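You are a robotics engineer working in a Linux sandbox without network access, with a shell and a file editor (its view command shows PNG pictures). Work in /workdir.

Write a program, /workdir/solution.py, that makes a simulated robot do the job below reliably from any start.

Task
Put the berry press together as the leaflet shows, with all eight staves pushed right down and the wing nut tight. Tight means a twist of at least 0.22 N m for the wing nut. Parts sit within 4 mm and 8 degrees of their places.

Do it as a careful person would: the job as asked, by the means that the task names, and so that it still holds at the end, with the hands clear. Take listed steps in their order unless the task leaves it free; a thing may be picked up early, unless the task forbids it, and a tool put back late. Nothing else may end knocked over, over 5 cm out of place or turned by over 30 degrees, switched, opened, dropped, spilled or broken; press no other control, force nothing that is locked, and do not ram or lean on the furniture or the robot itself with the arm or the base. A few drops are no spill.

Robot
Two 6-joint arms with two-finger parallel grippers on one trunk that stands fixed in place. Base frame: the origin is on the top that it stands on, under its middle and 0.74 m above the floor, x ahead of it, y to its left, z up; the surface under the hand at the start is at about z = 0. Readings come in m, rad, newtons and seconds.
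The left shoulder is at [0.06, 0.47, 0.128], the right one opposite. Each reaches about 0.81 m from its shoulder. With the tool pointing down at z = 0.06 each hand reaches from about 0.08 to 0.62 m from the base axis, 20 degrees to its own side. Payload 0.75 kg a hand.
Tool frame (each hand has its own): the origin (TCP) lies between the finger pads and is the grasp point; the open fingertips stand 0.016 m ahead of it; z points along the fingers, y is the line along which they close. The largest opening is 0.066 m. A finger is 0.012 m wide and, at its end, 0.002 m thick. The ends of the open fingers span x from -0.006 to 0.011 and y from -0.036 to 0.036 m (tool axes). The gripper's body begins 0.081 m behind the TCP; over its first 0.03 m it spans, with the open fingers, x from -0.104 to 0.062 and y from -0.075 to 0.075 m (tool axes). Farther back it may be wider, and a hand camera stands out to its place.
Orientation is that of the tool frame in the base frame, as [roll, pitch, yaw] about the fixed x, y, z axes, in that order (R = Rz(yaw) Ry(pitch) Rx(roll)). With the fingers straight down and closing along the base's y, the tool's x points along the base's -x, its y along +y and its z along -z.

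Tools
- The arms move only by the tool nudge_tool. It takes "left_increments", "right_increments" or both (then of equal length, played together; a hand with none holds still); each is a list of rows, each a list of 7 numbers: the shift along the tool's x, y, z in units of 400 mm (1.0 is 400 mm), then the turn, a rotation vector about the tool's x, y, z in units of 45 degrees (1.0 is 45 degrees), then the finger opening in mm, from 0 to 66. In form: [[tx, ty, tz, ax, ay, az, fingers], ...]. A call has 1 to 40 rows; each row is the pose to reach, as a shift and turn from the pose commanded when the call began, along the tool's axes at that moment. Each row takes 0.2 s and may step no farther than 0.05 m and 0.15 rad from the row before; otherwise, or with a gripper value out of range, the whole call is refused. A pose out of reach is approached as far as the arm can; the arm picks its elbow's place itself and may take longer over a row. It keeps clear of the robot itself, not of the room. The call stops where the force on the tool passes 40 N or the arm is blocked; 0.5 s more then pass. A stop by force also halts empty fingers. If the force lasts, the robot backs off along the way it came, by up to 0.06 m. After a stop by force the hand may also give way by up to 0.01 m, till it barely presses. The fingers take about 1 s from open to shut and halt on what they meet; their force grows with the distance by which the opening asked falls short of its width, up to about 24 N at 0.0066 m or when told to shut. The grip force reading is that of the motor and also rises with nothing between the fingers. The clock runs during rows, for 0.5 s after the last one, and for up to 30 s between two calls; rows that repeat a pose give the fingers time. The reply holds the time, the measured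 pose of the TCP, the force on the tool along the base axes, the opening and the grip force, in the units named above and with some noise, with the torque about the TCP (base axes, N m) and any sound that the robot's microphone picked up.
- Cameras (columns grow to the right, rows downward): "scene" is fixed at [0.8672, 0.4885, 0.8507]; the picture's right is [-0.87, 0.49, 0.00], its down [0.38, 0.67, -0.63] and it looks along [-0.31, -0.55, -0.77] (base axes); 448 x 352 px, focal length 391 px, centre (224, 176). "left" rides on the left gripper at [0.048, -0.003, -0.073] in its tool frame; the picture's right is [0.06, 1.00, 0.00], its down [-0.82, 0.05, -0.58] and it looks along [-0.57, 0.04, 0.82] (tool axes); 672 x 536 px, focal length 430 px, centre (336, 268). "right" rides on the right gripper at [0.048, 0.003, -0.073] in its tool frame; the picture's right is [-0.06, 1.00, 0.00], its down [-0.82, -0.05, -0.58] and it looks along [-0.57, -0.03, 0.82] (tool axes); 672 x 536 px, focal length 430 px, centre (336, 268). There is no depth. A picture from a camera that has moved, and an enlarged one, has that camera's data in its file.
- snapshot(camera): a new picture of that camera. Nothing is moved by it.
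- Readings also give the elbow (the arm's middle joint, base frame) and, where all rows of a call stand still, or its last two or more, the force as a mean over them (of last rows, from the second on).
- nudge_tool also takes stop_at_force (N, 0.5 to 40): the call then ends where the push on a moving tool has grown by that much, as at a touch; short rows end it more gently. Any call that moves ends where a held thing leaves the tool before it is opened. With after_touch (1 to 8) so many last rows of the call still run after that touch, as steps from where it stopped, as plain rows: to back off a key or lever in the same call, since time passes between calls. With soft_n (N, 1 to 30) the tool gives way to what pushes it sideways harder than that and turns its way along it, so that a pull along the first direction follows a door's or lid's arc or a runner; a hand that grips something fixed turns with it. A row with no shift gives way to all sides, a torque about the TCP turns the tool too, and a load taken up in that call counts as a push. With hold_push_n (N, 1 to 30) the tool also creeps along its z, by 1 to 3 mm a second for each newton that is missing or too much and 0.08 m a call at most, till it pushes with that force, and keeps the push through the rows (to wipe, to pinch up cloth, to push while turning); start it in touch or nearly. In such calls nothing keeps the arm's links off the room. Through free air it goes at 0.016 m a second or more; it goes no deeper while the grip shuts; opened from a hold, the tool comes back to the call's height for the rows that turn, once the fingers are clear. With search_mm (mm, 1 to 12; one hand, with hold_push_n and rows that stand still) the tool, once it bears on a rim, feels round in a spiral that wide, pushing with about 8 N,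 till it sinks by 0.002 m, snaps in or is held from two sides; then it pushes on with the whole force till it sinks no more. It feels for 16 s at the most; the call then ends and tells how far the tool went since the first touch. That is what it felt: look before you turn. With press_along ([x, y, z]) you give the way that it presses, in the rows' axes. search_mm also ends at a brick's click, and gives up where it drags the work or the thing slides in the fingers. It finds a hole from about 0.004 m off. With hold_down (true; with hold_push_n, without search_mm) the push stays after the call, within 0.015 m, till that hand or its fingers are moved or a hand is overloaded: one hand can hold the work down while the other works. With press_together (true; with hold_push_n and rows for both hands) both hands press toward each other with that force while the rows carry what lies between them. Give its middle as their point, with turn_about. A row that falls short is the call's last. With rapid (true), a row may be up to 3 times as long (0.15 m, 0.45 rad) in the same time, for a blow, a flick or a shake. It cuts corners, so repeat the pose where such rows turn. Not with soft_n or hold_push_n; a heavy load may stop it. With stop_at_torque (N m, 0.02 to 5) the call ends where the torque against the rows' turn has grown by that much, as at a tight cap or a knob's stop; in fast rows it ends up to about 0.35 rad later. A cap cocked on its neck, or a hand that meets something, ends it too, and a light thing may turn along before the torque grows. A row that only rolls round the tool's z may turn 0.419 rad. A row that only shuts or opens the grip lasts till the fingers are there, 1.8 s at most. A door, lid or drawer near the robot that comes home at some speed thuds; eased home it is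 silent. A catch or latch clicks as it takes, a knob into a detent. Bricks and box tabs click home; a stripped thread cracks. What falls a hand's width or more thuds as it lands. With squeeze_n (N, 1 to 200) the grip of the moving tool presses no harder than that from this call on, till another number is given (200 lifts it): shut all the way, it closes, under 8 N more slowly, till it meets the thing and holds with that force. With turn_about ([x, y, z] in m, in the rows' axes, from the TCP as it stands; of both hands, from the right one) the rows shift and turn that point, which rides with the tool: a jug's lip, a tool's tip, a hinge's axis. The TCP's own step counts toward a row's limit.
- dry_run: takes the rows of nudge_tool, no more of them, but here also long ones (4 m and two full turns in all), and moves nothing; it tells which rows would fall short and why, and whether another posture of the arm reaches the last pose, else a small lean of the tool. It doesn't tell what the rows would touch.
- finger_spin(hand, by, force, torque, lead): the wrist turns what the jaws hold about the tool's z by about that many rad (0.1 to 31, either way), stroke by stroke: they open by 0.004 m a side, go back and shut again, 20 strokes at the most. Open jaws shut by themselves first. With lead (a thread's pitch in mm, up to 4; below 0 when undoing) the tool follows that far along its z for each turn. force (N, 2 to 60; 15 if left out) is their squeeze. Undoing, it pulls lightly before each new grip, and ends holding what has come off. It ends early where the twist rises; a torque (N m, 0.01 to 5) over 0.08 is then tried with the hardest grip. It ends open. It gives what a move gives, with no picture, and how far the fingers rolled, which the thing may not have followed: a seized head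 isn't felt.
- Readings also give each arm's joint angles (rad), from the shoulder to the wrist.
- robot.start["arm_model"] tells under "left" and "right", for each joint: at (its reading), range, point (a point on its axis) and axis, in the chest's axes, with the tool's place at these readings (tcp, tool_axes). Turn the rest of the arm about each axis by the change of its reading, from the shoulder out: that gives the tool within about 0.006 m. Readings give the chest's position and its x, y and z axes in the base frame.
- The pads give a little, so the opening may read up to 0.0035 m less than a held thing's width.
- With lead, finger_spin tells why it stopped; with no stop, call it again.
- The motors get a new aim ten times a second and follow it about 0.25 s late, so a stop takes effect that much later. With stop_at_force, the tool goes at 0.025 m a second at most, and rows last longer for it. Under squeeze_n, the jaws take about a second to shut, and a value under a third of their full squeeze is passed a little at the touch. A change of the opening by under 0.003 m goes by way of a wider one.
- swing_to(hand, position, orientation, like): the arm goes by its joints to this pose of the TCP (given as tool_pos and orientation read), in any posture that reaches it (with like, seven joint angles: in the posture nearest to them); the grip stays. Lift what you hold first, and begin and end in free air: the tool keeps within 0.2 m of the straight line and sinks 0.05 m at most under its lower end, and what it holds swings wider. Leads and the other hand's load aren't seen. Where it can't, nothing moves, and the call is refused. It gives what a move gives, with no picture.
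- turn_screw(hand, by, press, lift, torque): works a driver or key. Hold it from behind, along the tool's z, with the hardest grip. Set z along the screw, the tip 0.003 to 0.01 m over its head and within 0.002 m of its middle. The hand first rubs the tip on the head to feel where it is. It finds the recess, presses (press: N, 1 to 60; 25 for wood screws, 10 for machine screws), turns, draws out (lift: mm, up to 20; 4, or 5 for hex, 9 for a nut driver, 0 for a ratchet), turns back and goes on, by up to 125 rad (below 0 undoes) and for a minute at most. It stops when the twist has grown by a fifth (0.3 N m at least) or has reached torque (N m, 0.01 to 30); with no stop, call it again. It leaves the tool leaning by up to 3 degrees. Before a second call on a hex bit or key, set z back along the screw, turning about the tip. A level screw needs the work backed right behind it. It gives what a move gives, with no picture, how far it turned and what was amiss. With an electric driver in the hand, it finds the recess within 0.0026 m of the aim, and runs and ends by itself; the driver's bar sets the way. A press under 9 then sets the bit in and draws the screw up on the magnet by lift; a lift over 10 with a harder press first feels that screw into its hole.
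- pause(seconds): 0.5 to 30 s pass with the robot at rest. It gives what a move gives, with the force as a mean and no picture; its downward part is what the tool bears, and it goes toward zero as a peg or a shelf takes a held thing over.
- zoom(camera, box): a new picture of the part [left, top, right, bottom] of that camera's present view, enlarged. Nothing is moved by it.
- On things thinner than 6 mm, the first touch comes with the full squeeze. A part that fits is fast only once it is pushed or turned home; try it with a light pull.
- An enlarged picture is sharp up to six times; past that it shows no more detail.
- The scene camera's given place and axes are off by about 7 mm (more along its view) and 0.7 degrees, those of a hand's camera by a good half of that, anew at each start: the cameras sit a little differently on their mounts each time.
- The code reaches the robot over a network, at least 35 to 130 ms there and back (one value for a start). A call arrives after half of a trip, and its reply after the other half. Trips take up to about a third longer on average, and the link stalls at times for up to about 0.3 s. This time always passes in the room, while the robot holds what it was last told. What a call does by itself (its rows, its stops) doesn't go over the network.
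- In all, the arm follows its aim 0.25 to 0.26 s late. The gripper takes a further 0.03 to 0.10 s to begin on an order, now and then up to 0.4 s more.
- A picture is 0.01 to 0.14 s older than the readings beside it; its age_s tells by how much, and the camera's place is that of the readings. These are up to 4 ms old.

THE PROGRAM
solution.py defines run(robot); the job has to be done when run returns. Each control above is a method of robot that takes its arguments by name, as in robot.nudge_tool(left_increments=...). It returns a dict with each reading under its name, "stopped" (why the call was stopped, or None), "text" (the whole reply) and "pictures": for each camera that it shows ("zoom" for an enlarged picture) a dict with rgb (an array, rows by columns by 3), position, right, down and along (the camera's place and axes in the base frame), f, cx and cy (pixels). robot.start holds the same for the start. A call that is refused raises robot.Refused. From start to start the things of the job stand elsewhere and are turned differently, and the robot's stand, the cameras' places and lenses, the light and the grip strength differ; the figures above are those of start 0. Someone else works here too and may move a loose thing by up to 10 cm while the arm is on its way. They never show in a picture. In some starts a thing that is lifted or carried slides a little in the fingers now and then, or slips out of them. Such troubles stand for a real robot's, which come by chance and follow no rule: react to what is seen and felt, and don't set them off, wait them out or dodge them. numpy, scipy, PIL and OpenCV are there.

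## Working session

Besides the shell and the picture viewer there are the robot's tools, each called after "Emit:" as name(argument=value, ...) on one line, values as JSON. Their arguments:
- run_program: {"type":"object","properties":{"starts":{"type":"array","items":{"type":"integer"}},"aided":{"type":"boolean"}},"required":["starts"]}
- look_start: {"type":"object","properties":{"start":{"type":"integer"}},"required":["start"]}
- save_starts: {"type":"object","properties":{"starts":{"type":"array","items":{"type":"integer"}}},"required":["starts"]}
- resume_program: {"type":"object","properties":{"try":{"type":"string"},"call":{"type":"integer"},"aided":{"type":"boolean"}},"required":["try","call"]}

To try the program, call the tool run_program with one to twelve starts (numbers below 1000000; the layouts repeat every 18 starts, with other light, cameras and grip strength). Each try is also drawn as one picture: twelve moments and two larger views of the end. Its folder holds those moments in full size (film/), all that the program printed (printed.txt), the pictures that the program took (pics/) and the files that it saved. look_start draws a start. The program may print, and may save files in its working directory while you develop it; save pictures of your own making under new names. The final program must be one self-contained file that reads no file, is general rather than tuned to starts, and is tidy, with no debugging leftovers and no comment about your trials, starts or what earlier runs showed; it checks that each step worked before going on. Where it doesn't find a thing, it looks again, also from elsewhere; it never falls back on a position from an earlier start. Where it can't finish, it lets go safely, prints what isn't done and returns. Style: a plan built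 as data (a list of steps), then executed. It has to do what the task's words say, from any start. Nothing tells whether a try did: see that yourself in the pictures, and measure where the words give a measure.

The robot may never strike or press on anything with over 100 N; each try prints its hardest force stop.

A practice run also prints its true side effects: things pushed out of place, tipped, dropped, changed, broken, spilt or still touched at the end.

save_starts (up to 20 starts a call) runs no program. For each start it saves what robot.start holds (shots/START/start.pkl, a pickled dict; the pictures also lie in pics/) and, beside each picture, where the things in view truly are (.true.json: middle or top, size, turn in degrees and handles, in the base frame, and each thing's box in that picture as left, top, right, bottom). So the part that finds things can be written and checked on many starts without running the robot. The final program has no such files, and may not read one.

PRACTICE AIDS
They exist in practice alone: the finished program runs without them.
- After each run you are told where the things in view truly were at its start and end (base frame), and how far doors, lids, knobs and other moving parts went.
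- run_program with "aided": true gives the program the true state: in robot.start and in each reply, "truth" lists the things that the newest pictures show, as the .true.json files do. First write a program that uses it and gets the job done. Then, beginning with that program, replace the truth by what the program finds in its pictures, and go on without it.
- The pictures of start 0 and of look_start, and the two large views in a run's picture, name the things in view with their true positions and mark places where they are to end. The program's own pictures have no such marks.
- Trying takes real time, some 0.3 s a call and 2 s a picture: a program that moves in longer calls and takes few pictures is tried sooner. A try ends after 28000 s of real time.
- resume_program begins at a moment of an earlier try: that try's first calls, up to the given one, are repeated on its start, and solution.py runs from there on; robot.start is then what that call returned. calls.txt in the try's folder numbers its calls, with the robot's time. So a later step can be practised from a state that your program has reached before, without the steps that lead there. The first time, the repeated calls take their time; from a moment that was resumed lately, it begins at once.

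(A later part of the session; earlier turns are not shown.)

```bash
cd /workdir; cat src/g_*.py src/h_*.py
```

```text
# ---------------------------------------------------------------- the arms

UPPER_ARM, FOREARM, HAND = np.hypot(0.06, 0.3), 0.3, 0.1997
ELBOW_BEND = np.arctan2(0.06, 0.3)
JOINT_LOW = np.array([-2.9, -1.7, ELBOW_BEND + 0.3, -2.9, 0.2, -2.98])
JOINT_HIGH = np.array([2.9, 1.21, 2.9, 2.9, 2.12, 2.98])
SLIDING_LAG = np.array([3, 10, 8, 3, 4, 3]) * 1e-3
STIFFNESS = np.array([80, 80, 80, 10, 10, 10.0])
WOBBLE = spread_of(0.5 * MM, 0.15 * DEG)
WIDE_OPEN = 66 * MM
DOWN = np.diag([-1.0, 1.0, -1.0])


def linkage(shoulder, q):
    """The poses of the upper arm, the forearm and the tool, and the tool's Jacobian."""
    side = np.sign(shoulder[1])
    base = rot(-side * q[0] * EZ)
    upper = pose(shoulder, base @ rot((q[1] + ELBOW_BEND) * EY))
    fore = pose(shoulder + UPPER_ARM * upper[:3, 2], base @ rot((q[1] + q[2]) * EY))
    rolled = fore[:3, :3] @ rot(-side * q[3] * EZ)
    axes = rolled @ rot(q[4] * EY) @ rot(-side * q[5] * EZ)
    wrist = fore[:3, 3] + FOREARM * fore[:3, 2]
    tool = pose(wrist + HAND * axes[:, 2], axes)
    hinges = np.array([-side * EZ, base[:, 1], base[:, 1], -side * fore[:3, 2], rolled[:, 1], -side * axes[:, 2]])
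    levers = tool[:3, 3] - [shoulder, shoulder, fore[:3, 3], wrist, wrist, wrist]
    return upper, fore, tool, np.vstack([np.cross(hinges, levers).T, hinges.T])


def solve_joints(shoulder, T):
    """The joint angles, elbow up and wrist bent down, that put the tool at T; None if it is too far."""
    side = np.sign(shoulder[1])
    wrist = T[:3, 3] - HAND * T[:3, 2] - shoulder
    cosine = (wrist @ wrist - UPPER_ARM ** 2 - FOREARM ** 2) / (2 * UPPER_ARM * FOREARM)
    if abs(cosine) > 1:
        return None
    bend, heading = np.arccos(cosine), heading_of(wrist)
    lean = np.arctan2(norm(wrist[:2]), wrist[2]) - np.arctan2(FOREARM * np.sin(bend), UPPER_ARM + FOREARM * cosine)
    rest = rot(-(lean + bend) * EY) @ rot(-heading * EZ) @ T[:3, :3]
    return np.array([-side * heading, lean - ELBOW_BEND, bend + ELBOW_BEND, -side * np.arctan2(rest[1, 2], rest[0, 2]),
                     np.arccos(np.clip(rest[2, 2], -1, 1)), -side * np.arctan2(rest[2, 1], -rest[2, 0])])


def burden(q):
    """How much of its own weight the arm bears at the shoulder and at the elbow, each up to 1."""
    return np.array([(np.sin(q[1] + ELBOW_BEND) + np.sin(q[1] + q[2])) / 2, np.sin(q[1] + q[2])])


def hand_bodies(T, opening):
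    return [(FINGERS[side], T @ shift(y=side * opening / 2)) for side in (-1, 1)] + [(PALM, T)]


class Arm:
    """An arm with soft, sticky joints whose true pose is somewhat off its readings.

    Its errors in the belief: six joint offsets, a shift of its base, two sags, and a wobble that fades as it moves.
    """

    def __init__(self, robot, belief, name):
        self.robot, self.belief, self.name = robot, belief, name
        self.side = 1 if name == "left" else -1
        self.shoulder = np.array([0.06, 0.47 * self.side, 0.128])
        lasting = np.r_[np.array([1.3, 1.1, 1.3, 3, 2.6, 4]) * DEG, [3 * MM] * 3, [0.5 * DEG] * 2]
        self.errors, self.span = np.zeros(17), belief.add(self, np.diag(np.r_[lasting ** 2, np.diag(WOBBLE)]))
        self.q = np.delete(robot.start[f"{name}_joint angles"], 2)
        self.read(robot.start)
        self.goal, self.command, self.in_step = self.q.copy(), self.q.copy(), False
        self.way, self.trim = np.ones(6, int), np.zeros((2, 6))
        self.opening, self.held, self.hold, self.fingers_seen = min(self.width, WIDE_OPEN), None, None, False
        self.mount = inv(self.as_read(self.q)) @ View.of(robot.start["pictures"][name]).camera
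        self.camera = Frame(belief, self, self.mount, spread_of(3.5 * MM, 0.45 * DEG))

    # ---- where it is

    def correct(self, change):
        self.errors += change

    def offsets(self, q):
        return self.errors[:6] + np.r_[0, self.errors[9:11] * burden(q), 0, 0, 0]

    def as_read(self, q):
        return linkage(self.shoulder, q)[2]

    def pose_at(self, q):
        return nudged(moved(self.as_read(q + self.offsets(q)), self.errors[6:9]), self.errors[11:])

    @property
    def pose(self):
        return self.pose_at(self.q)

    @property
    def position(self):
        return self.pose[:3, 3]

    def rates(self):
        jacobian = linkage(self.shoulder, self.q + self.offsets(self.q))[3]
        rates = self.belief.blank()
        rates[:, self.span] = np.c_[jacobian, np.eye(6, 3), jacobian[:, 1:3] * burden(self.q), np.eye(6)]
        return rates

    def joints_for(self, T, margin=0.0):
        """The readings at which the tool truly is at T, or None if it cannot get there."""
        q = solve_joints(self.shoulder, moved(nudged(T, -self.errors[11:]), -self.errors[6:9]))
        if q is None:
            return None
        q = q - self.offsets(q)
        q[5] = wrap(q[5])
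        return q if np.all((q > JOINT_LOW + margin) & (q < JOINT_HIGH - margin / 4)) else None

    def must_reach(self, T):
        q = self.joints_for(T)
        if q is None:
            raise Trouble(f"the {self.name} arm cannot reach {T[:3, 3].round(3)}")
        return q

    def raised(self, q, height):
        """Joint angles with the tool so much higher, drawn in as far as that takes."""
        T = self.pose_at(q)
        for inward in np.arange(0, 0.3, 0.01) if height else ():
            above = self.joints_for(moved(T, height * EZ + inward * unit((self.shoulder - T[:3, 3]) * [1, 1, 0])))
            if above is not None and abs(above[5] - q[5]) < 1:
                return above
        return np.clip(q + height * np.array([0, -2.2, 0, 0, 1.8, 0]), JOINT_LOW, JOINT_HIGH) if height else q

    def bodies(self, q=None, opening=None):
        q, opening = self.q if q is None else q, self.width if opening is None else opening
        upper, fore = linkage(self.shoulder, q + self.offsets(q))[:2]
        return hand_bodies(self.pose_at(q), opening) + [(LINK, upper), (LINK, fore)]

    def read(self, reply):
        self.width = reply[f"{self.name}_gripper_width"]
        self.wrench = np.r_[reply[f"{self.name}_contact_force"], reply[f"{self.name}_wrist_torque"]]
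        axes = Rotation.from_euler("xyz", reply[f"{self.name}_orientation"]).as_matrix()
        self.read_pose(pose(reply[f"{self.name}_tool_pos"], axes), np.delete(reply[f"{self.name}_joint angles"], 2))

    def read_pose(self, T, q):
        _, _, tool, jacobian = linkage(self.shoulder, q)
        weighted = jacobian.T * np.repeat([1, 0.05], 3)
        q = q + np.linalg.solve(weighted @ jacobian + 1e-3 * np.eye(6), weighted @ step_between(tool, T))
        kept = np.exp(-norm(q - self.q) / 0.6 - 0.12 * min(1, norm(q - self.q) / 0.01))
        self.q = q
        self.errors[11:] *= kept
        span, rates = slice(self.span.stop - 6, self.span.stop), self.belief.blank()
        rates[:, span] = kept * np.eye(6)
        self.belief.redefine(span, rates, (1 - kept ** 2) * WOBBLE)

    def snapshot(self):
        view = View.of(self.robot.snapshot(camera=self.name)["pictures"][self.name])
        self.read_pose(view.camera @ inv(self.mount), self.q)
        view.camera = self.camera.pose
        return view

    # ---- how it moves

    def aim(self, goal):
        """The command that leaves the joints at goal when they arrive the way they last went."""
        sag = np.r_[0, [0.024, 0.006] * burden(goal), 0, 0.002, 0]
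        return goal - sag + SLIDING_LAG * (2 * self.way - 1) + self.trim[self.way, range(6)]

    def yielding(self, q, force):
        """How far the commands have to lead the joints for the tool to push with a force."""
        return linkage(self.shoulder, q)[3][:3].T @ force / STIFFNESS

    def send(self, commands, **options):
        """Plays joint commands as rows, in as few calls as it takes; returns the last reply."""
        commands = list(commands)
        while True:
            start, rows = self.as_read(self.command), []
            while commands and len(rows) < 40 and (not rows or norm(rows[-1][3:6]) < 3.6):
                step = step_between(self.as_read(self.command), self.as_read(commands[0]))
                share = min(1, 0.047 / (norm(step[:3]) + 1e-9), 0.14 / (norm(step[3:]) + 1e-9))
                self.command = commands.pop(0) if share == 1 else self.command + (commands[0] - self.command) * min(share, 0.7)
                local = inv(start) @ self.as_read(self.command)
                rows.append([*(local[:3, 3] / 0.4).tolist(), *(rotvec(local) / (45 * DEG)).tolist(), round(self.opening / MM, 2)])
            reply = self.call("nudge_tool", **{f"{self.name}_increments": rows}, **options)
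            if reply["stopped"] or options:
                self.lose_step()
            if reply["stopped"] and not options:
                raise Trouble(f"the {self.name} arm was stopped: {reply['stopped']}")
            if reply["stopped"] or not commands:
                return reply

    def call(self, control, **arguments):
        try:
            reply = getattr(self.robot, control)(**arguments)
        except self.robot.Refused as refusal:
            raise Trouble(f"{control} was refused: {refusal}") from refusal
        self.read(reply)
        return reply

    def lose_step(self):
        """After a call that chose its own end, the command is known only roughly."""
        self.goal, self.in_step = self.q.copy(), False
        self.command = self.aim(self.goal)

    def regain_step(self):
        T = self.as_read(self.command)
        self.call("swing_to", hand=self.name, position=T[:3, 3].tolist(), like=np.insert(self.command, 2, 0).tolist(),
                  orientation=Rotation.from_matrix(T[:3, :3]).as_euler("xyz").tolist())
        self.in_step = True

    def follow(self, goals, free=True, force=None, **options):
        """Leads the joints through goals, one a row. A free run teaches how far they come to rest off their aim."""
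        commands, run = [], np.zeros(6)
        for goal, ahead in zip(goals, [*goals[2:], goals[-1], goals[-1]]):
            way = np.where(np.abs(ahead - self.goal) > 1.5e-3, ahead > self.goal, self.way)
            way = np.where(np.abs(goal - self.goal) > 1e-3, goal > self.goal, way)
            run = run * (way == self.way) + np.abs(goal - self.goal)
            self.way, self.goal = way, goal
            commands.append(self.aim(goal))
        if force is not None:
            commands += [commands[-1] + self.yielding(self.goal, force) * share for share in (0.3, 0.6, 0.85, 1, 1)]
        reply = self.send(commands, **options)
        if free and force is None and self.in_step:
            error = np.clip(self.goal - self.q, -0.03, 0.03) * (run > 0.008)
            self.trim += 0.3 * error
            self.trim[self.way, range(6)] += 0.45 * error
        return reply

    def sweep(self, start, end, pace=0.04):
        """Goals along a straight way of the joints, easing in and out."""
        poses = [self.as_read(q) for q in np.linspace(start, end, 5)]
        steps = np.abs([step_between(a, b) for a, b in itertools.pairwise(poses)])
        length = 4 * max(max(norm(s[:3]) / pace, norm(s[3:]) / 0.135) for s in steps)
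        strides = np.r_[0.4, 0.75, np.ones(max(0, int(np.ceil(length - 2.3)))), 0.75, 0.4] if length > 0.5 else np.ones(1)
        return [start + (end - start) * share for share in np.cumsum(strides) / strides.sum()]

    def line(self, start, end, pace=8 * MM):
        """Goals along a straight way of the tool."""
        step = step_between(start, end)
        count = int(max(2, np.ceil(norm(step[:3]) / pace), np.ceil(norm(step[3:]) / 0.1)))
        return [self.must_reach(nudged(start, step * k / count)) for k in range(1, count + 1)]

    def onward(self, offset, pace=8 * MM):
        """Goals that carry on from the last one by an offset of the tool."""
        start = self.pose_at(self.goal)
        return self.line(start, moved(start, offset), pace)

    def run_up(self, T, direction, length=12 * MM):
        """Goals that come to T along a direction, with every joint sliding, as it must to end where it is told."""
        goal = self.must_reach(T)
        before = self.joints_for(moved(T, -length * direction))
        if before is None:
            before = 2 * goal - self.must_reach(moved(T, length * direction))
        lead = goal - before
        lead = np.where(lead < -1e-3, -1, 1) * np.maximum(np.abs(lead), 0.013)
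        return [goal - lead * share for share in (1, 1, 0.7, 0.45, 0.2, 0, 0)]

    def miss(self, T, point, direction):
        """How far a point (in the tool's frame) lies sideways of where it would with the tool at T."""
        return norm(cross(apply(T, point) - apply(self.pose, point), direction))

    def settle(self, T, direction, point, tolerance, tries=5):
        """Comes to T again and again until a point on the tool lies within a tolerance of its line."""
        for _ in range(tries):
            error = step_between(self.pose, T)
            if self.miss(T, point, direction) < tolerance and norm(error[:3]) < 3 * MM and norm(error[3:]) < 1.2 * DEG:
                return
            goals = self.run_up(T, direction)
            self.follow(self.sweep(self.goal, goals[0], 0.015) + goals[1:])

    def relax(self):
        """Stops pushing: the command comes back to where the joints are."""
        self.goal = self.q.copy()
        calm = self.aim(self.goal) - SLIDING_LAG * (2 * self.way - 1)
        self.send(np.linspace(self.command, calm, 4)[1:])

    def set_opening(self, opening):
        self.opening = float(np.clip(opening, 0, WIDE_OPEN))
        self.send([self.command])


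# ---------------------------------------------------------------- the table and what is on it

KIT = {PAN: 1, CAGE: 1, STAVE: 8, TUBE: 1, PLATE: 1, BLOCK: 2, COLLAR: 1, NUT: 1}
SURE_MATCH = {PAN: 0.4, CAGE: 0.45, STAVE: 0.6, TUBE: 0.56, PLATE: 0.5, BLOCK: 0.62, COLLAR: 0.65, NUT: 0.5}


class Obstacles:
    """Points on everything that a moving arm must keep off, and the board and table under them."""

    def __init__(self, bodies, board):
        self.points = np.vstack([apply(T, shape.skin) for shape, T in bodies])
        self.board = board

    def gap(self, bodies, far=0.03):
        centre = bodies[0][1][:3, 3]
        near = self.points[np.abs(self.points - centre).max(1) < 0.26]
        return min(shape.distance(T, self.points if shape is LINK else near, far) for shape, T in bodies)

    def height(self, bodies):
        points = np.vstack([apply(T, shape.skin) for shape, T in bodies if shape is not LINK])
        points = points[points[:, 2] < points[:, 2].min() + BOARD_TOP]
        return min(points[:, 2].min(), np.maximum(beyond_board(self.board, points), points[:, 2] - BOARD_TOP).min())


class World:
    def __init__(self, robot):
        self.robot, self.belief = robot, Belief()
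        self.arms = [Arm(robot, self.belief, name) for name in ("left", "right")]
        self.overview = View.of(robot.start["pictures"]["scene"])
        self.scene = Frame(self.belief, None, self.overview.camera,
                           spread_of(np.array([7, 7, 11]) * MM, 0.7 * DEG, self.overview.camera))
        self.board = Frame(self.belief, None, np.eye(4), np.zeros((6, 6)))
        self.leaflet = np.eye(4)
        self.things = [Thing(self.belief, kind) for kind, number in KIT.items() for _ in range(number)]

    def all(self, kind):
        return [thing for thing in self.things if thing.kind is kind]

    def bodies(self, without=()):
        """Everything known but the board, less some things and arms."""
        bodies = [thing.body for thing in self.things if thing.found and thing not in without]
        return bodies + [b for arm in self.arms if arm not in without for b in arm.bodies()] + [(LEAFLET, self.leaflet)]

    def obstacles(self, *without):
        return Obstacles(self.bodies(without), self.board.pose)

    def level(self, points, inset=0.0):
        return BOARD_TOP * (beyond_board(self.board.pose, points) < -inset)

    # ---- pictures

    def zoom(self, point, size):
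        """An enlarged picture from the scene camera of so large a neighbourhood of a point."""
        view = self.overview
        view.camera = self.scene.pose
        whole = np.array([view.width, view.height])
        box = np.round(whole * np.clip(size * view.f / norm(point - view.eye) / view.height, 1 / 6, 1))
        low = np.clip(np.round(view.project(point) - box / 2), 0, whole - box)
        return self.enlarged(low, low + box)

    def enlarged(self, low, high):
        reply = self.robot.zoom(camera="scene", box=[int(x) for x in (*low, *high)])
        view = View.of(reply["pictures"]["zoom"])
        view.camera = self.scene.pose
        return view

    def mosaic(self, places, times=4):
        """One large picture of the places, made of enlarged ones."""
        small = self.overview
        small.camera = self.scene.pose
        size = np.array([small.width, small.height])
        rgb = cv2.resize(small.rgb, None, fx=times, fy=times, interpolation=cv2.INTER_CUBIC)
        mask = np.ones(rgb.shape[:2], bool)
        pixels = small.project([p + [*corner, z] for p in places for corner in centred(CELL, CELL) / 1.5 for z in (0, 0.05)])
        for tile in np.unique(pixels[small.shows(pixels)] * times // size, axis=0).astype(int):
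            (u, v), (width, height) = tile * size, size
            picture = self.enlarged(tile * size // times, (tile + 1) * size // times).rgb
            rgb[v:v + height, u:u + width] = cv2.resize(picture, (int(width), int(height)))
            mask[v + 3:v + height - 3, u + 3:u + width - 3] = False
        return View(rgb, small.f * times, (small.centre + 0.5) * times - 0.5, self.scene.pose, mask)

    # ---- learning from pictures

    def doubt(self, camera, frame):
        """How the frame's pose, as the camera sees it, depends on the belief's errors."""
        return frame.rates() - carry(camera.position, frame.position) @ camera.rates()

    def observe(self, view, camera, frame, bodies, others, slack=0.0, least=0.42):
        """Fits bodies that move with a frame to a view and learns from it; returns the match's score or 0."""
        view.camera = camera.pose
        rates, origin = self.doubt(camera, frame), frame.position
        ray = origin - view.eye
        across = 0.12 * MM + 0.25 * norm(ray) / view.f
        noise = spread_of(np.array([across, across, 0.005 * norm(ray)]), across / bodies[0][0].radius, aligning(EZ, ray))
        before = rates @ self.belief.spread @ rates.T + noise + slack
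        match = fit(view, bodies, origin, before, others)
        if match.score < least or match.count < 30:
            return 0.0
        self.belief.absorb(rates, before, match.step, 0.997 * match.spread + 0.003 * before)
        return match.score

    def see(self, view, camera, thing, least=0.42):
        """Learns where a thing is; what is fitted into the cage moves with it."""
        group = [thing] + [other for other in self.things if other.parent is thing and thing.kind is CAGE]
        return self.observe(view, camera, thing, [t.body for t in group], self.bodies(group), least=least)

    def in_sight(self, view, without=()):
        """The things that stand in a view, the nearest first."""
        things = [t for t in self.things if t.found and t not in without and t.parent not in self.arms
                  and (t.position - view.eye) @ view.camera[:3, 2] > 0.03 and view.shows(view.project([t.position]), 20)[0]]
        return sorted(things, key=lambda t: norm(t.position - view.eye))

    def look(self, arm, without=(), landmarks=2):
        """A picture from a hand, with that hand's pose set right by the things that show in it."""
        view = arm.snapshot()
        if not arm.fingers_seen:
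            arm.fingers_seen = self.see_fingers(view, arm) > 0
        things = self.in_sight(view, without)
        if things:
            rates = self.doubt(arm.camera, things[0])[:3]
            if np.trace(rates @ self.belief.spread @ rates.T) > (7 * MM) ** 2:
                bodies = [t.body for t in things] + [(BOARD, self.board.pose)]
                self.observe(view, arm.camera, things[0], bodies, self.bodies(things), spread_of(1.5 * MM, 0.5 * DEG), 0.3)
        for thing in [t for t in things if not t.fitted or t.kind is CAGE][:landmarks]:
            self.see(view, arm.camera, thing, 0.55)
        view.camera = arm.camera.pose
        return view

    def see_fingers(self, view, arm):
        return self.observe(view, arm.camera, arm, hand_bodies(arm.pose, arm.width)[:2], [], spread_of(0.4 * MM, 0.3 * DEG), 0.5)

    def ground(self, thing):
        """Learns from the fact that a loose thing rests on the board or the table."""
        T = thing.pose
        up = max((sign * T[:3, :3] @ rest[2, :3] for rest in thing.kind.rests for sign in (1, -1)), key=lambda v: v[2])
        if thing.kind.fold == 0 and abs(T[2, 2]) < 0.7:
            up = unit(EZ - T[2, 2] * T[:3, 2])
        edge = abs(beyond_board(self.board.pose, thing.position))
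        tilt = rotvec(aligning(up, EZ))
        if norm(tilt) < (12 if edge > thing.shape.radius else 4) * DEG and edge > 12 * MM:
            drop = self.level(thing.position) + thing.kind.height(rot(tilt) @ T[:3, :3]) * (thing.kind is not PAN) - T[2, 3]
            self.belief.measure(thing.rates()[2:5], np.r_[drop, tilt[:2]], [0.3 * MM, 0.3 * DEG, 0.3 * DEG])
        elif thing.kind is not PAN:
            skin = apply(T, thing.shape.skin)
            self.belief.measure(thing.rates()[2:3], np.r_[(self.level(skin, 5 * MM) - skin[:, 2]).max()], [2.5 * MM])

    # ---- finding things

    def find_board(self):
        """Finds the board ahead of the robot and the leaflet behind it, in the scene camera's picture."""
        view, hands = self.overview, [b for arm in self.arms for b in arm.bodies()]

        def best(shape, guesses, spread):
            view.camera = self.scene.pose
            fits = [(fit(view, [(shape, T)], T[:3, 3], spread, hands), T) for T in guesses]
            match, T = max(fits, key=lambda pair: pair[0].score * pair[0].count ** 0.3)
            if match.score < 0.3:
                raise Trouble("the board and the leaflet are not to be seen")
            T = nudged(T, match.step)
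            return pose([*T[:2, 3], 0], turn(EZ, heading_of(T[:, 0])))

        guesses = [shift(x, y) for x in np.arange(0.42, 0.63, 0.04) for y in np.arange(-0.1, 0.11, 0.05)]
        board = best(BOARD, guesses, spread_of(np.array([20, 25, 10]) * MM, np.array([0.6, 0.6, 2.5]) * DEG))
        self.board.put(board, spread_of(np.array([30, 30, 0.1]) * MM, np.array([0.02, 0.02, 2]) * DEG))
        self.observe(view, self.scene, self.board, [(BOARD, board)], hands, least=0.3)
        guesses = [self.board.pose @ shift(-0.23, y) for y in np.arange(-0.16, 0.17, 0.08)]
        self.leaflet = best(LEAFLET, guesses, spread_of(np.array([15, 30, 1]) * MM, np.array([0.3, 0.3, 6]) * DEG))

    def cells(self, centre=None, within=0.0):
        """The middles of the squares in which the table is searched."""
        board = self.board.pose
        places = apply(board, [[x, y, 0] for x in (np.arange(5) - 2.75) * CELL for y in (np.arange(10) - 4.5) * CELL])
        places[:, 2] = (BOARD_TOP + self.level(places, 0.03)) / 2
        if centre is not None:
            places = places[np.abs(places - centre)[:, :2].max(1) < within + CELL / 2]
        return list(places)

    def discover(self, view, camera, places, things, leniency=0.0):
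        """Searches places in a view for those of the things that are not found yet."""
        for large in (True, False, False):
            missing = [t for t in things if not t.found and (t.kind.twins > 1) == large]
            if not missing:
                continue
            view.camera = camera.pose
            known = self.bodies()
            wanted = {kind: sum(t.kind is kind for t in missing) for kind in dict.fromkeys(t.kind for t in missing)}
            matches = spot(covered(view, known), wanted, self.board.pose, places, known)
            taken = [outline_of(view, *t.body) for t in self.in_sight(view) if t.kind.twins == 1]
            seen_from, count = view.camera, len(taken)
            for score, kind, T in sorted(matches, key=lambda m: -m[0] - 3 * m[1].shape.radius):
                thing = next((t for t in missing if t.kind is kind and not t.found), None)
                view.camera = seen_from
                outline = outline_of(view, kind.shape, T)
                if thing and score > SURE_MATCH[kind] - leniency and all(shared(outline, other) < 0.45 for other in taken):
                    taken.append(outline)
                    self.note(view, camera, thing, camera.pose @ inv(seen_from) @ T)
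            if len(taken) == count and not large:
                return

    def note(self, view, camera, thing, T):
        """Takes a thing as found at T in a view."""
        ray = T[:3, 3] - camera.position
        thing.put(T, spread_of(np.array([3 * MM, 3 * MM, 3 * MM + 0.01 * norm(ray)]), 4 * DEG, aligning(EZ, ray)), camera)
        thing.attach(None)
        thing.seen = thing.found = True
        self.see(view, camera, thing, 0.3)
        self.ground(thing)
```

```bash
cd /workdir; cat src/i_*.py src/j_*.py
```

```text
# ---------------------------------------------------------------- ways to take hold of things

STAND_OFF = 55 * MM
STEEPEST = 57 * DEG
TIP_HEIGHT = 1.8 * MM


@dataclass
class Pinch:
    centre: np.ndarray        # where the pads meet the thing, in its frame
    across: np.ndarray        # the line along which they close
    width: float
    depth: float              # how far the fingertips go past the centre
    give: float               # how much higher they may stay, to keep off the table
    skews: tuple = (0,)       # turns against its faces that the squeeze will put right
    cost: float = 0.0
    pad: float = PAD_MIDDLE


def pinch(centre, across, width, depth, give, **more):
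    return Pinch(np.array(centre, float) * MM, np.asarray(across, float), width * MM, depth * MM, give * MM, **more)


RADII = np.c_[circle(1), np.zeros(24)]
PITCHES = (np.array([0, 7.5, 15, 22.5, 30, 34, 38, 45, 52, 56, 60, 67.5, 75, 82.5]) + np.c_[0:360:90].astype(float)).ravel() * DEG
SKEWS = tuple(np.array([0, 14, -14, 28, -28]) * DEG)
PINCHES = {
    CAGE: [pinch(50.5 * u + 25 * EZ, u, 18.3, 3.5, 0) for u in RADII[::3] if abs(u[0]) < 0.9],
    STAVE: [pinch(z * EZ, across, width, 4, 4, skews=SKEWS[:3]) for z in (-20, 20) for across, width in ((EY, 28), (EX, 11))],
    TUBE: [pinch(z * EZ, u, 26, 5, 2) for z in (-21, 21) for u in RADII[:12]],
    PLATE: [pinch(10 * EZ, u, 32, 7, 2) for u in RADII[:12]],
    BLOCK: [pinch(x * EX, EY, 30, 5, 6, skews=SKEWS, cost=abs(x) / 30) for x in (0, -16, 16, -27, 27)]
    + [pinch((x, y, 0), EZ, 16, 4, 0, skews=SKEWS, cost=0.3) for x in (-16, 16) for y in (-7, 7)],
    COLLAR: [pinch((0, 0, 0), u, 34, 5, 5) for u in RADII[:12]] + [pinch(12 * u, EZ, 10, 4, 0, cost=1) for u in RADII[::2]],
    NUT: [pinch((0, 0, 1), u, 26, 7, 3, cost=abs(u[0]), pad=1.5 * MM) for u in RADII[3:10]],
}
STAVE_ENDS = {end: pinch(end * 33 * EZ, EX, 11, 7, 0) for end in (-1, 1)}
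SPINDLE = pinch(104 * EZ, EY, 11.8, 10, 0)
TOPPLES = {BLOCK: 45 * DEG, COLLAR: 45 * DEG, STAVE: 45 * DEG, PLATE: 25 * DEG, TUBE: 8 * DEG, NUT: 10 * DEG}


@dataclass
class Grasp:
    pinch: Pinch
    tool: np.ndarray          # the tool's pose in the thing's frame as the fingers shut
    held: np.ndarray          # the same once they have squared it
    opening: float
    cost: float = 0.0


def tool_at(spot, z, y):
    """The tool's pose in a thing's frame for a pinch, pointing along z and closing along y."""
    x = cross(y, z)
    return pose(spot.centre + z * (spot.depth - FINGER_TIP) - x * spot.pad, np.c_[x, y, z])


def slant(kind, held):
    """How far a tool that holds a thing like this leans when the thing is the right way up."""
    return float(np.arccos(np.clip(abs(held[2, 2]) if kind.flips else -held[2, 2], -1, 1)))


def release_pose(kind, held):
    """How to turn a thing held like this before letting go: level, or so that it falls level; None if there is no way."""
    rests = [kind.rests[0] @ flip for flip in (UPRIGHT, FLIPPED, turn(EZ, np.pi))[:1 + 2 * kind.flips]]
    rest = min(rests, key=lambda R: (R @ held)[2, 2])
    z = (rest @ held)[:3, 2]
    tip = np.clip(angle_between(z, -EZ) - 45 * DEG, 0, TOPPLES.get(kind, 0))
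    return turn(unit(cross(z, -EZ)), tip) @ rest if angle_between(z, -EZ) - tip < 53 * DEG else None


def reachable_grasps(arm, thing):
    """Grasps from above that the arm can reach, the most natural first."""
    T, found = thing.pose, []
    up = T[2, :3]
    for spot in PINCHES[thing.kind]:
        if abs(spot.across @ up) > 0.6 or spot.centre @ up < -6 * MM:
            continue
        first = EY if abs(spot.across[2]) > 0.5 else EZ
        normal = unit(up - (up @ spot.across) * spot.across)
        for pitch, skewed, sign in itertools.product(PITCHES, spot.skews, (1, -1)):
            z = np.cos(pitch) * first + np.sin(pitch) * cross(spot.across, first)
            if -z @ up < np.cos(STEEPEST):
                continue
            held = tool_at(spot, z, sign * spot.across)
            tool = pose(spot.centre, rot(normal * skewed)) @ pose(-spot.centre) @ held
            q = arm.joints_for(T @ tool, 0.03)
            if q is not None:
                lean = angle_between(z, -up) + (slant(thing.kind, held) if thing.kind is not STAVE else 0)
                cost = (spot.cost + lean + 2.5 * abs(skewed) + 1.5 * abs(spot.across @ up) + 0.03 * norm(q - arm.q)
                        + 3 * max(0, ELBOW_BEND + 0.5 - q[2]) + 0.3 * abs(q[3]) + 2 * max(0, abs(q[5]) - 2.7))
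                opening = spot.width / np.cos(skewed) + 14 * MM * abs(np.tan(skewed)) + 18 * MM
                found.append(Grasp(spot, tool, held, opening, cost))
    return sorted(found, key=lambda grasp: grasp.cost)


def free_grasp(arm, thing, grasp, obstacles, room):
    """The grasp, raised off the table as far as it must be, or None if the hand has no room for it."""
    T = thing.pose @ grasp.tool
    lift = max(0, TIP_HEIGHT - obstacles.height(hand_bodies(T, grasp.opening) + hand_bodies(T, grasp.pinch.width)))
    T = moved(T, lift * EZ)
    if lift > grasp.pinch.give or obstacles.height(hand_bodies(T, grasp.opening)) < TIP_HEIGHT - 0.5 * MM:
        return None
    own = apply(thing.pose, thing.shape.skin)
    for back in (0, 0.4 * STAND_OFF, STAND_OFF):
        q = arm.joints_for(T @ shift(z=-back))
        if q is None or obstacles.gap(arm.bodies(q, grasp.opening)) < room + 0.1 * back:
            return None
        if min(shape.distance(at, own) for shape, at in arm.bodies(q, grasp.opening)[:3]) < 2 * MM:
            return None
    rise = thing.pose[2, :3] * lift
    return Grasp(grasp.pinch, moved(grasp.tool, rise), moved(grasp.held, rise), grasp.opening, grasp.cost)


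def free_grasps(arm, thing, obstacles, suits):
    """Suitable grasps with ample room round the hand, then those with little."""
    grasps = reachable_grasps(arm, thing)
    for room, narrower in ((7 * MM, 0), (2.5 * MM, 7 * MM)):
        for grasp in filter(suits, grasps):
            free = free_grasp(arm, thing, replace(grasp, opening=grasp.opening - narrower), obstacles, room)
            if free:
                yield free


def best_goal(arm, held, opening, goals, rises, fits):
    """Of the poses [(cost, pose)] for a held thing, the easiest that fits and is in reach at each rise above it."""
    options = []
    for cost, goal in goals:
        joints = []
        for rise in rises:
            joints.append(arm.joints_for(moved(goal @ held, rise * EZ), 0.06))
            if joints[-1] is None or abs(joints[-1][5] - joints[0][5]) > 1:
                break
        else:
            q = joints[0]
            options.append((cost + 0.05 * norm(q - arm.q) + 0.5 * abs(q[3]) + 2 * max(0, abs(q[5]) - 2.6)
                            + 2 * max(0, ELBOW_BEND + 0.6 - min(j[2] for j in joints)), goal, q))
    options.sort(key=lambda option: option[0])
    return next(((cost, goal) for cost, goal, q in options[:120] if fits(goal, arm.bodies(q, opening))), None)


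# ---------------------------------------------------------------- moving things about

HOVER = 25 * MM
LIFTS = sorted(itertools.product((0, 0.05, 0.1, 0.17, 0.27), repeat=2), key=sum)


class Handling(World):
    """Carrying, picking, putting down and searching, with either arm."""

    def clearance(self, arm, q, obstacles):
        bodies = arm.bodies(q, max(arm.width, arm.opening))
        if arm.held:
            bodies.append((arm.held.shape, bodies[2][1] @ arm.held.local))
        return min(obstacles.gap(bodies), obstacles.height(bodies))

    def route(self, arm, goal):
        """Goals that lead the arm to other joint angles, over whatever is in between."""
        obstacles = self.obstacles(arm, arm.held)
        ends = [(self.clearance(arm, q, obstacles), arm.pose_at(q)) for q in (arm.q, goal)]

        def is_free(q):
            away = [step_between(T, arm.pose_at(q)) for _, T in ends]
            need = min(gap - 2 * MM + 0.08 * (norm(s[:3]) + 0.1 * norm(s[3:])) for (gap, _), s in zip(ends, away))
            return self.clearance(arm, q, obstacles) >= min(need, 22 * MM)

        for first, last in LIFTS:
            corners = [arm.q, arm.raised(arm.q, first), arm.raised(goal, last), goal]
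            legs = [(a, b) for a, b in itertools.pairwise(corners) if norm(a - b) > 1e-6]
            if all(is_free(q) for a, b in legs for q in arm.sweep(a, b, 0.02)):
                return [q for a, b in legs for q in arm.sweep(a, b, 0.03 if arm.held else 0.042)]
        raise Trouble(f"the {arm.name} arm finds no free way")

    def travel(self, arm, T, direction=-EZ):
        """Takes the tool to T by a free way, arriving along a direction."""
        if not arm.in_step:
            arm.regain_step()
        arrival = arm.run_up(T, direction)
        arm.follow(self.route(arm, arrival[0]) + arrival[1:])
        self.check_hold(arm)

    def rest(self, arm):
        """Folds the arm away at its own side of the table."""
        T = pose(arm.shoulder + [0.25, 0.03 * arm.side, 0.15], DOWN)
        if norm(arm.position - T[:3, 3]) > 0.04:
            self.travel(arm, T)

    def make_way(self, arm):
        self.rest(next(other for other in self.arms if other is not arm))

    def withdraw(self, arm, *offsets):
        """Moves the tool off in a straight line, by the first of the offsets that is within reach."""
        for offset in offsets:
            if arm.joints_for(moved(arm.pose_at(arm.goal), offset)) is not None:
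                goals = arm.onward(offset, 12 * MM)
                arm.follow(goals + goals[-1:], free=False)
                return
        arm.follow(arm.sweep(arm.goal, arm.raised(arm.goal, 0.05), 0.015), free=False)

    # ---- looking for things

    def survey_poses(self, arm, place):
        """Poses from which the hand's camera looks down at a place, the steepest first."""
        heading = heading_of(place - arm.shoulder)
        for distance, pitch in itertools.product((0.3, 0.38), np.arange(-15, 36, 10) * DEG):
            axes = turn(EZ, heading) @ turn(EY, -pitch) @ pose(axes=DOWN)
            sight = arm.mount[:3, 3] + distance * np.array([-np.sin(17 * DEG), 0, np.cos(17 * DEG)])
            T = pose(place - axes[:3, :3] @ sight, axes)
            q = arm.joints_for(T, 0.1)
            if q is not None and self.clearance(arm, q, self.obstacles(arm, arm.held)) > 25 * MM:
                yield T

    def inspect(self, arm, place, without=(), landmarks=3):
        """Brings the hand's camera over a place and takes a picture; None if it cannot get there."""
        T = next(self.survey_poses(arm, place), None)
        if T is None:
            return None
        self.travel(arm, T)
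        return self.look(arm, without, landmarks)

    def nearest_arm(self, place):
        return min(self.arms, key=lambda arm: norm(arm.shoulder - place) + 9 * bool(arm.held))

    def search(self, things):
        """Looks for things that are not found, farther and farther afield and from more sides."""
        def missing():
            return [thing for thing in things if not thing.found]

        for thing in missing():
            if thing.seen:
                self.discover(self.zoom(thing.position, 0.3), self.scene, self.cells(thing.position, 0.11), [thing])
        if missing():
            for arm in self.arms:
                self.rest(arm)
            self.discover(self.mosaic(self.cells()), self.scene, self.cells(), missing())
        places = apply(self.board.pose, [[x, y, 0] for y in (0.27, -0.33, -0.02) for x in (-0.1, 0.08)])
        for leniency, place in itertools.product((0, 0.1), [t.position for t in missing() if t.seen] + list(places)):
            if not missing():
                return
            arm = self.nearest_arm(place)
            self.make_way(arm)
            view = self.inspect(arm, place)
            if view:
                self.discover(view, arm.camera, self.cells(place, 0.2), missing(), leniency)
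        if missing():
            raise Trouble(f"the {missing()[0].kind.name} is not to be found")

    def sight(self, arm, thing, shifted=2 * MM):
        """Makes sure with the hand's camera that a loose thing is where it was, and learns just where."""
        view = self.look(arm, [thing])
        thing.loosen(spread_of(np.array([shifted, shifted, 0.5 * MM]), np.array([1, 1, 3]) * DEG))
        if not self.see(view, arm.camera, thing, 0.5):
            thing.found = False
            self.discover(view, arm.camera, self.cells(thing.position, 0.11), [thing])
            raise Trouble(f"the {thing.kind.name} is not where it was")
        self.ground(thing)

    # ---- holding things

    def shut_on(self, arm, thing, spot):
        """Shuts the fingers on a thing, which comes to lie square and midway between them."""
        T, opening = thing.pose, arm.opening
        arm.set_opening(0)
        if not -4.5 * MM < arm.width - spot.width < 2.5 * MM:
            width = arm.width
            arm.set_opening(opening)
            self.withdraw(arm, -STAND_OFF * arm.pose[:3, 2])
            thing.loosen(spread_of(np.array([4, 4, 1]) * MM, np.array([2, 2, 8]) * DEG))
            raise Trouble(f"the fingers missed the {thing.kind.name}, shutting to {width / MM:.0f} mm")
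        tool, centre, across = arm.pose, apply(T, spot.centre), T[:3, :3] @ spot.across
        y = tool[:3, 1]
        squared = pose(centre - y * (y @ (centre - tool[:3, 3])), aligning(across * np.sign(across @ y), y)) @ pose(-centre)
        thing.put(squared @ T, spread_of(np.array([1.5, 0.6, 1.5]) * MM, np.array([1.5, 3, 1.5]) * DEG, tool), arm)
        arm.held, arm.hold = thing, spot

    def check_hold(self, arm):
        if arm.held and arm.width < arm.hold.width - 6 * MM:
            thing, arm.held = arm.held, None
            thing.attach(None)
            thing.found = False
            raise Trouble(f"the {thing.kind.name} slipped out of the fingers")

    def see_held(self, view, arm):
        """Learns how the held thing lies in the fingers, where it may have slid or swung."""
        thing = arm.held
        for slide, swing in ((1 * MM, 2 * DEG), (5 * MM, 12 * DEG)):
            about = carry(apply(thing.pose, arm.hold.centre), thing.position)
            thing.loosen(about @ spread_of(slide * np.array([1, 0.2, 1]), swing * np.array([0.2, 1, 0.2]), arm.pose) @ about.T)
            if self.see(view, arm.camera, thing, 0.5 if slide < 2 * MM else 0.4):
                return
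        raise Trouble(f"the {thing.kind.name} is not to be made out in the fingers")

    def let_go(self, arm, wider, parent=None):
        thing, arm.held = arm.held, None
        thing.attach(parent)
        arm.set_opening(arm.hold.width + wider)

    def pick(self, arm, thing, grasp):
        arm.opening = grasp.opening
        planned = thing.pose @ grasp.tool
        self.travel(arm, planned @ shift(z=-STAND_OFF), planned[:3, 2])
        self.sight(arm, thing)
        grasp = free_grasp(arm, thing, replace(grasp, pinch=replace(grasp.pinch, give=4 * MM)), self.obstacles(arm, thing), 1 * MM)
        if grasp is None or norm(step_between(thing.pose @ grasp.tool @ shift(z=-STAND_OFF), arm.pose)[:3]) > 25 * MM:
            raise Trouble(f"the {thing.kind.name} lies otherwise than it seemed")
        T = thing.pose @ grasp.tool
        near = T @ shift(z=-0.45 * STAND_OFF)
        arm.follow(arm.line(arm.pose_at(arm.goal), near, 12 * MM) + arm.line(near, T, 6 * MM) + [arm.must_reach(T)])
        if norm(arm.position - T[:3, 3]) > 1.5 * MM:
            arm.follow(arm.line(T, T @ shift(z=-6 * MM)) + arm.line(T @ shift(z=-6 * MM), T, 2.5 * MM))
        self.shut_on(arm, thing, grasp.pinch)
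        self.withdraw(arm, 45 * MM * EZ, 30 * MM * (EZ - T[:3, 2]))
        self.check_hold(arm)

    def put_down(self, arm, goal):
        """Sets the held thing on the table with the pose goal, which may be tilted so that it falls flat."""
        thing = arm.held
        self.travel(arm, moved(goal @ inv(thing.local), HOVER * EZ))
        self.see_held(self.look(arm), arm)
        T = goal @ inv(thing.local)
        obstacles, opening = self.obstacles(arm, thing), arm.hold.width + 14 * MM
        T = moved(T, -EZ * min(obstacles.height([(thing.shape, moved(goal, 0.03 * EZ))]) - 0.029,
                               obstacles.height(hand_bodies(moved(T, 0.03 * EZ), opening)) - 0.03))
        arm.follow(arm.line(arm.pose_at(arm.goal), T, 6 * MM) + [arm.must_reach(T)], free=False)
        self.check_hold(arm)
        self.let_go(arm, 14 * MM)
        self.withdraw(arm, -STAND_OFF * T[:3, 2], STAND_OFF * EZ)
        up = max((sign * thing.pose[:3, :3] @ thing.kind.rests[0][2, :3] for sign in (1, -1)), key=lambda v: v[2])
        flat = aligning(up, EZ) @ thing.pose[:3, :3]
        fallen = angle_between(up, EZ) * thing.shape.radius / 3
        thing.put(pose([*thing.position[:2], self.level(thing.position) + thing.kind.height(flat)], flat),
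                  spread_of(np.array([2 * MM + fallen, 2 * MM + fallen, 0.5 * MM]), np.array([1, 1, 5]) * DEG))
        self.sight(arm, thing)
```

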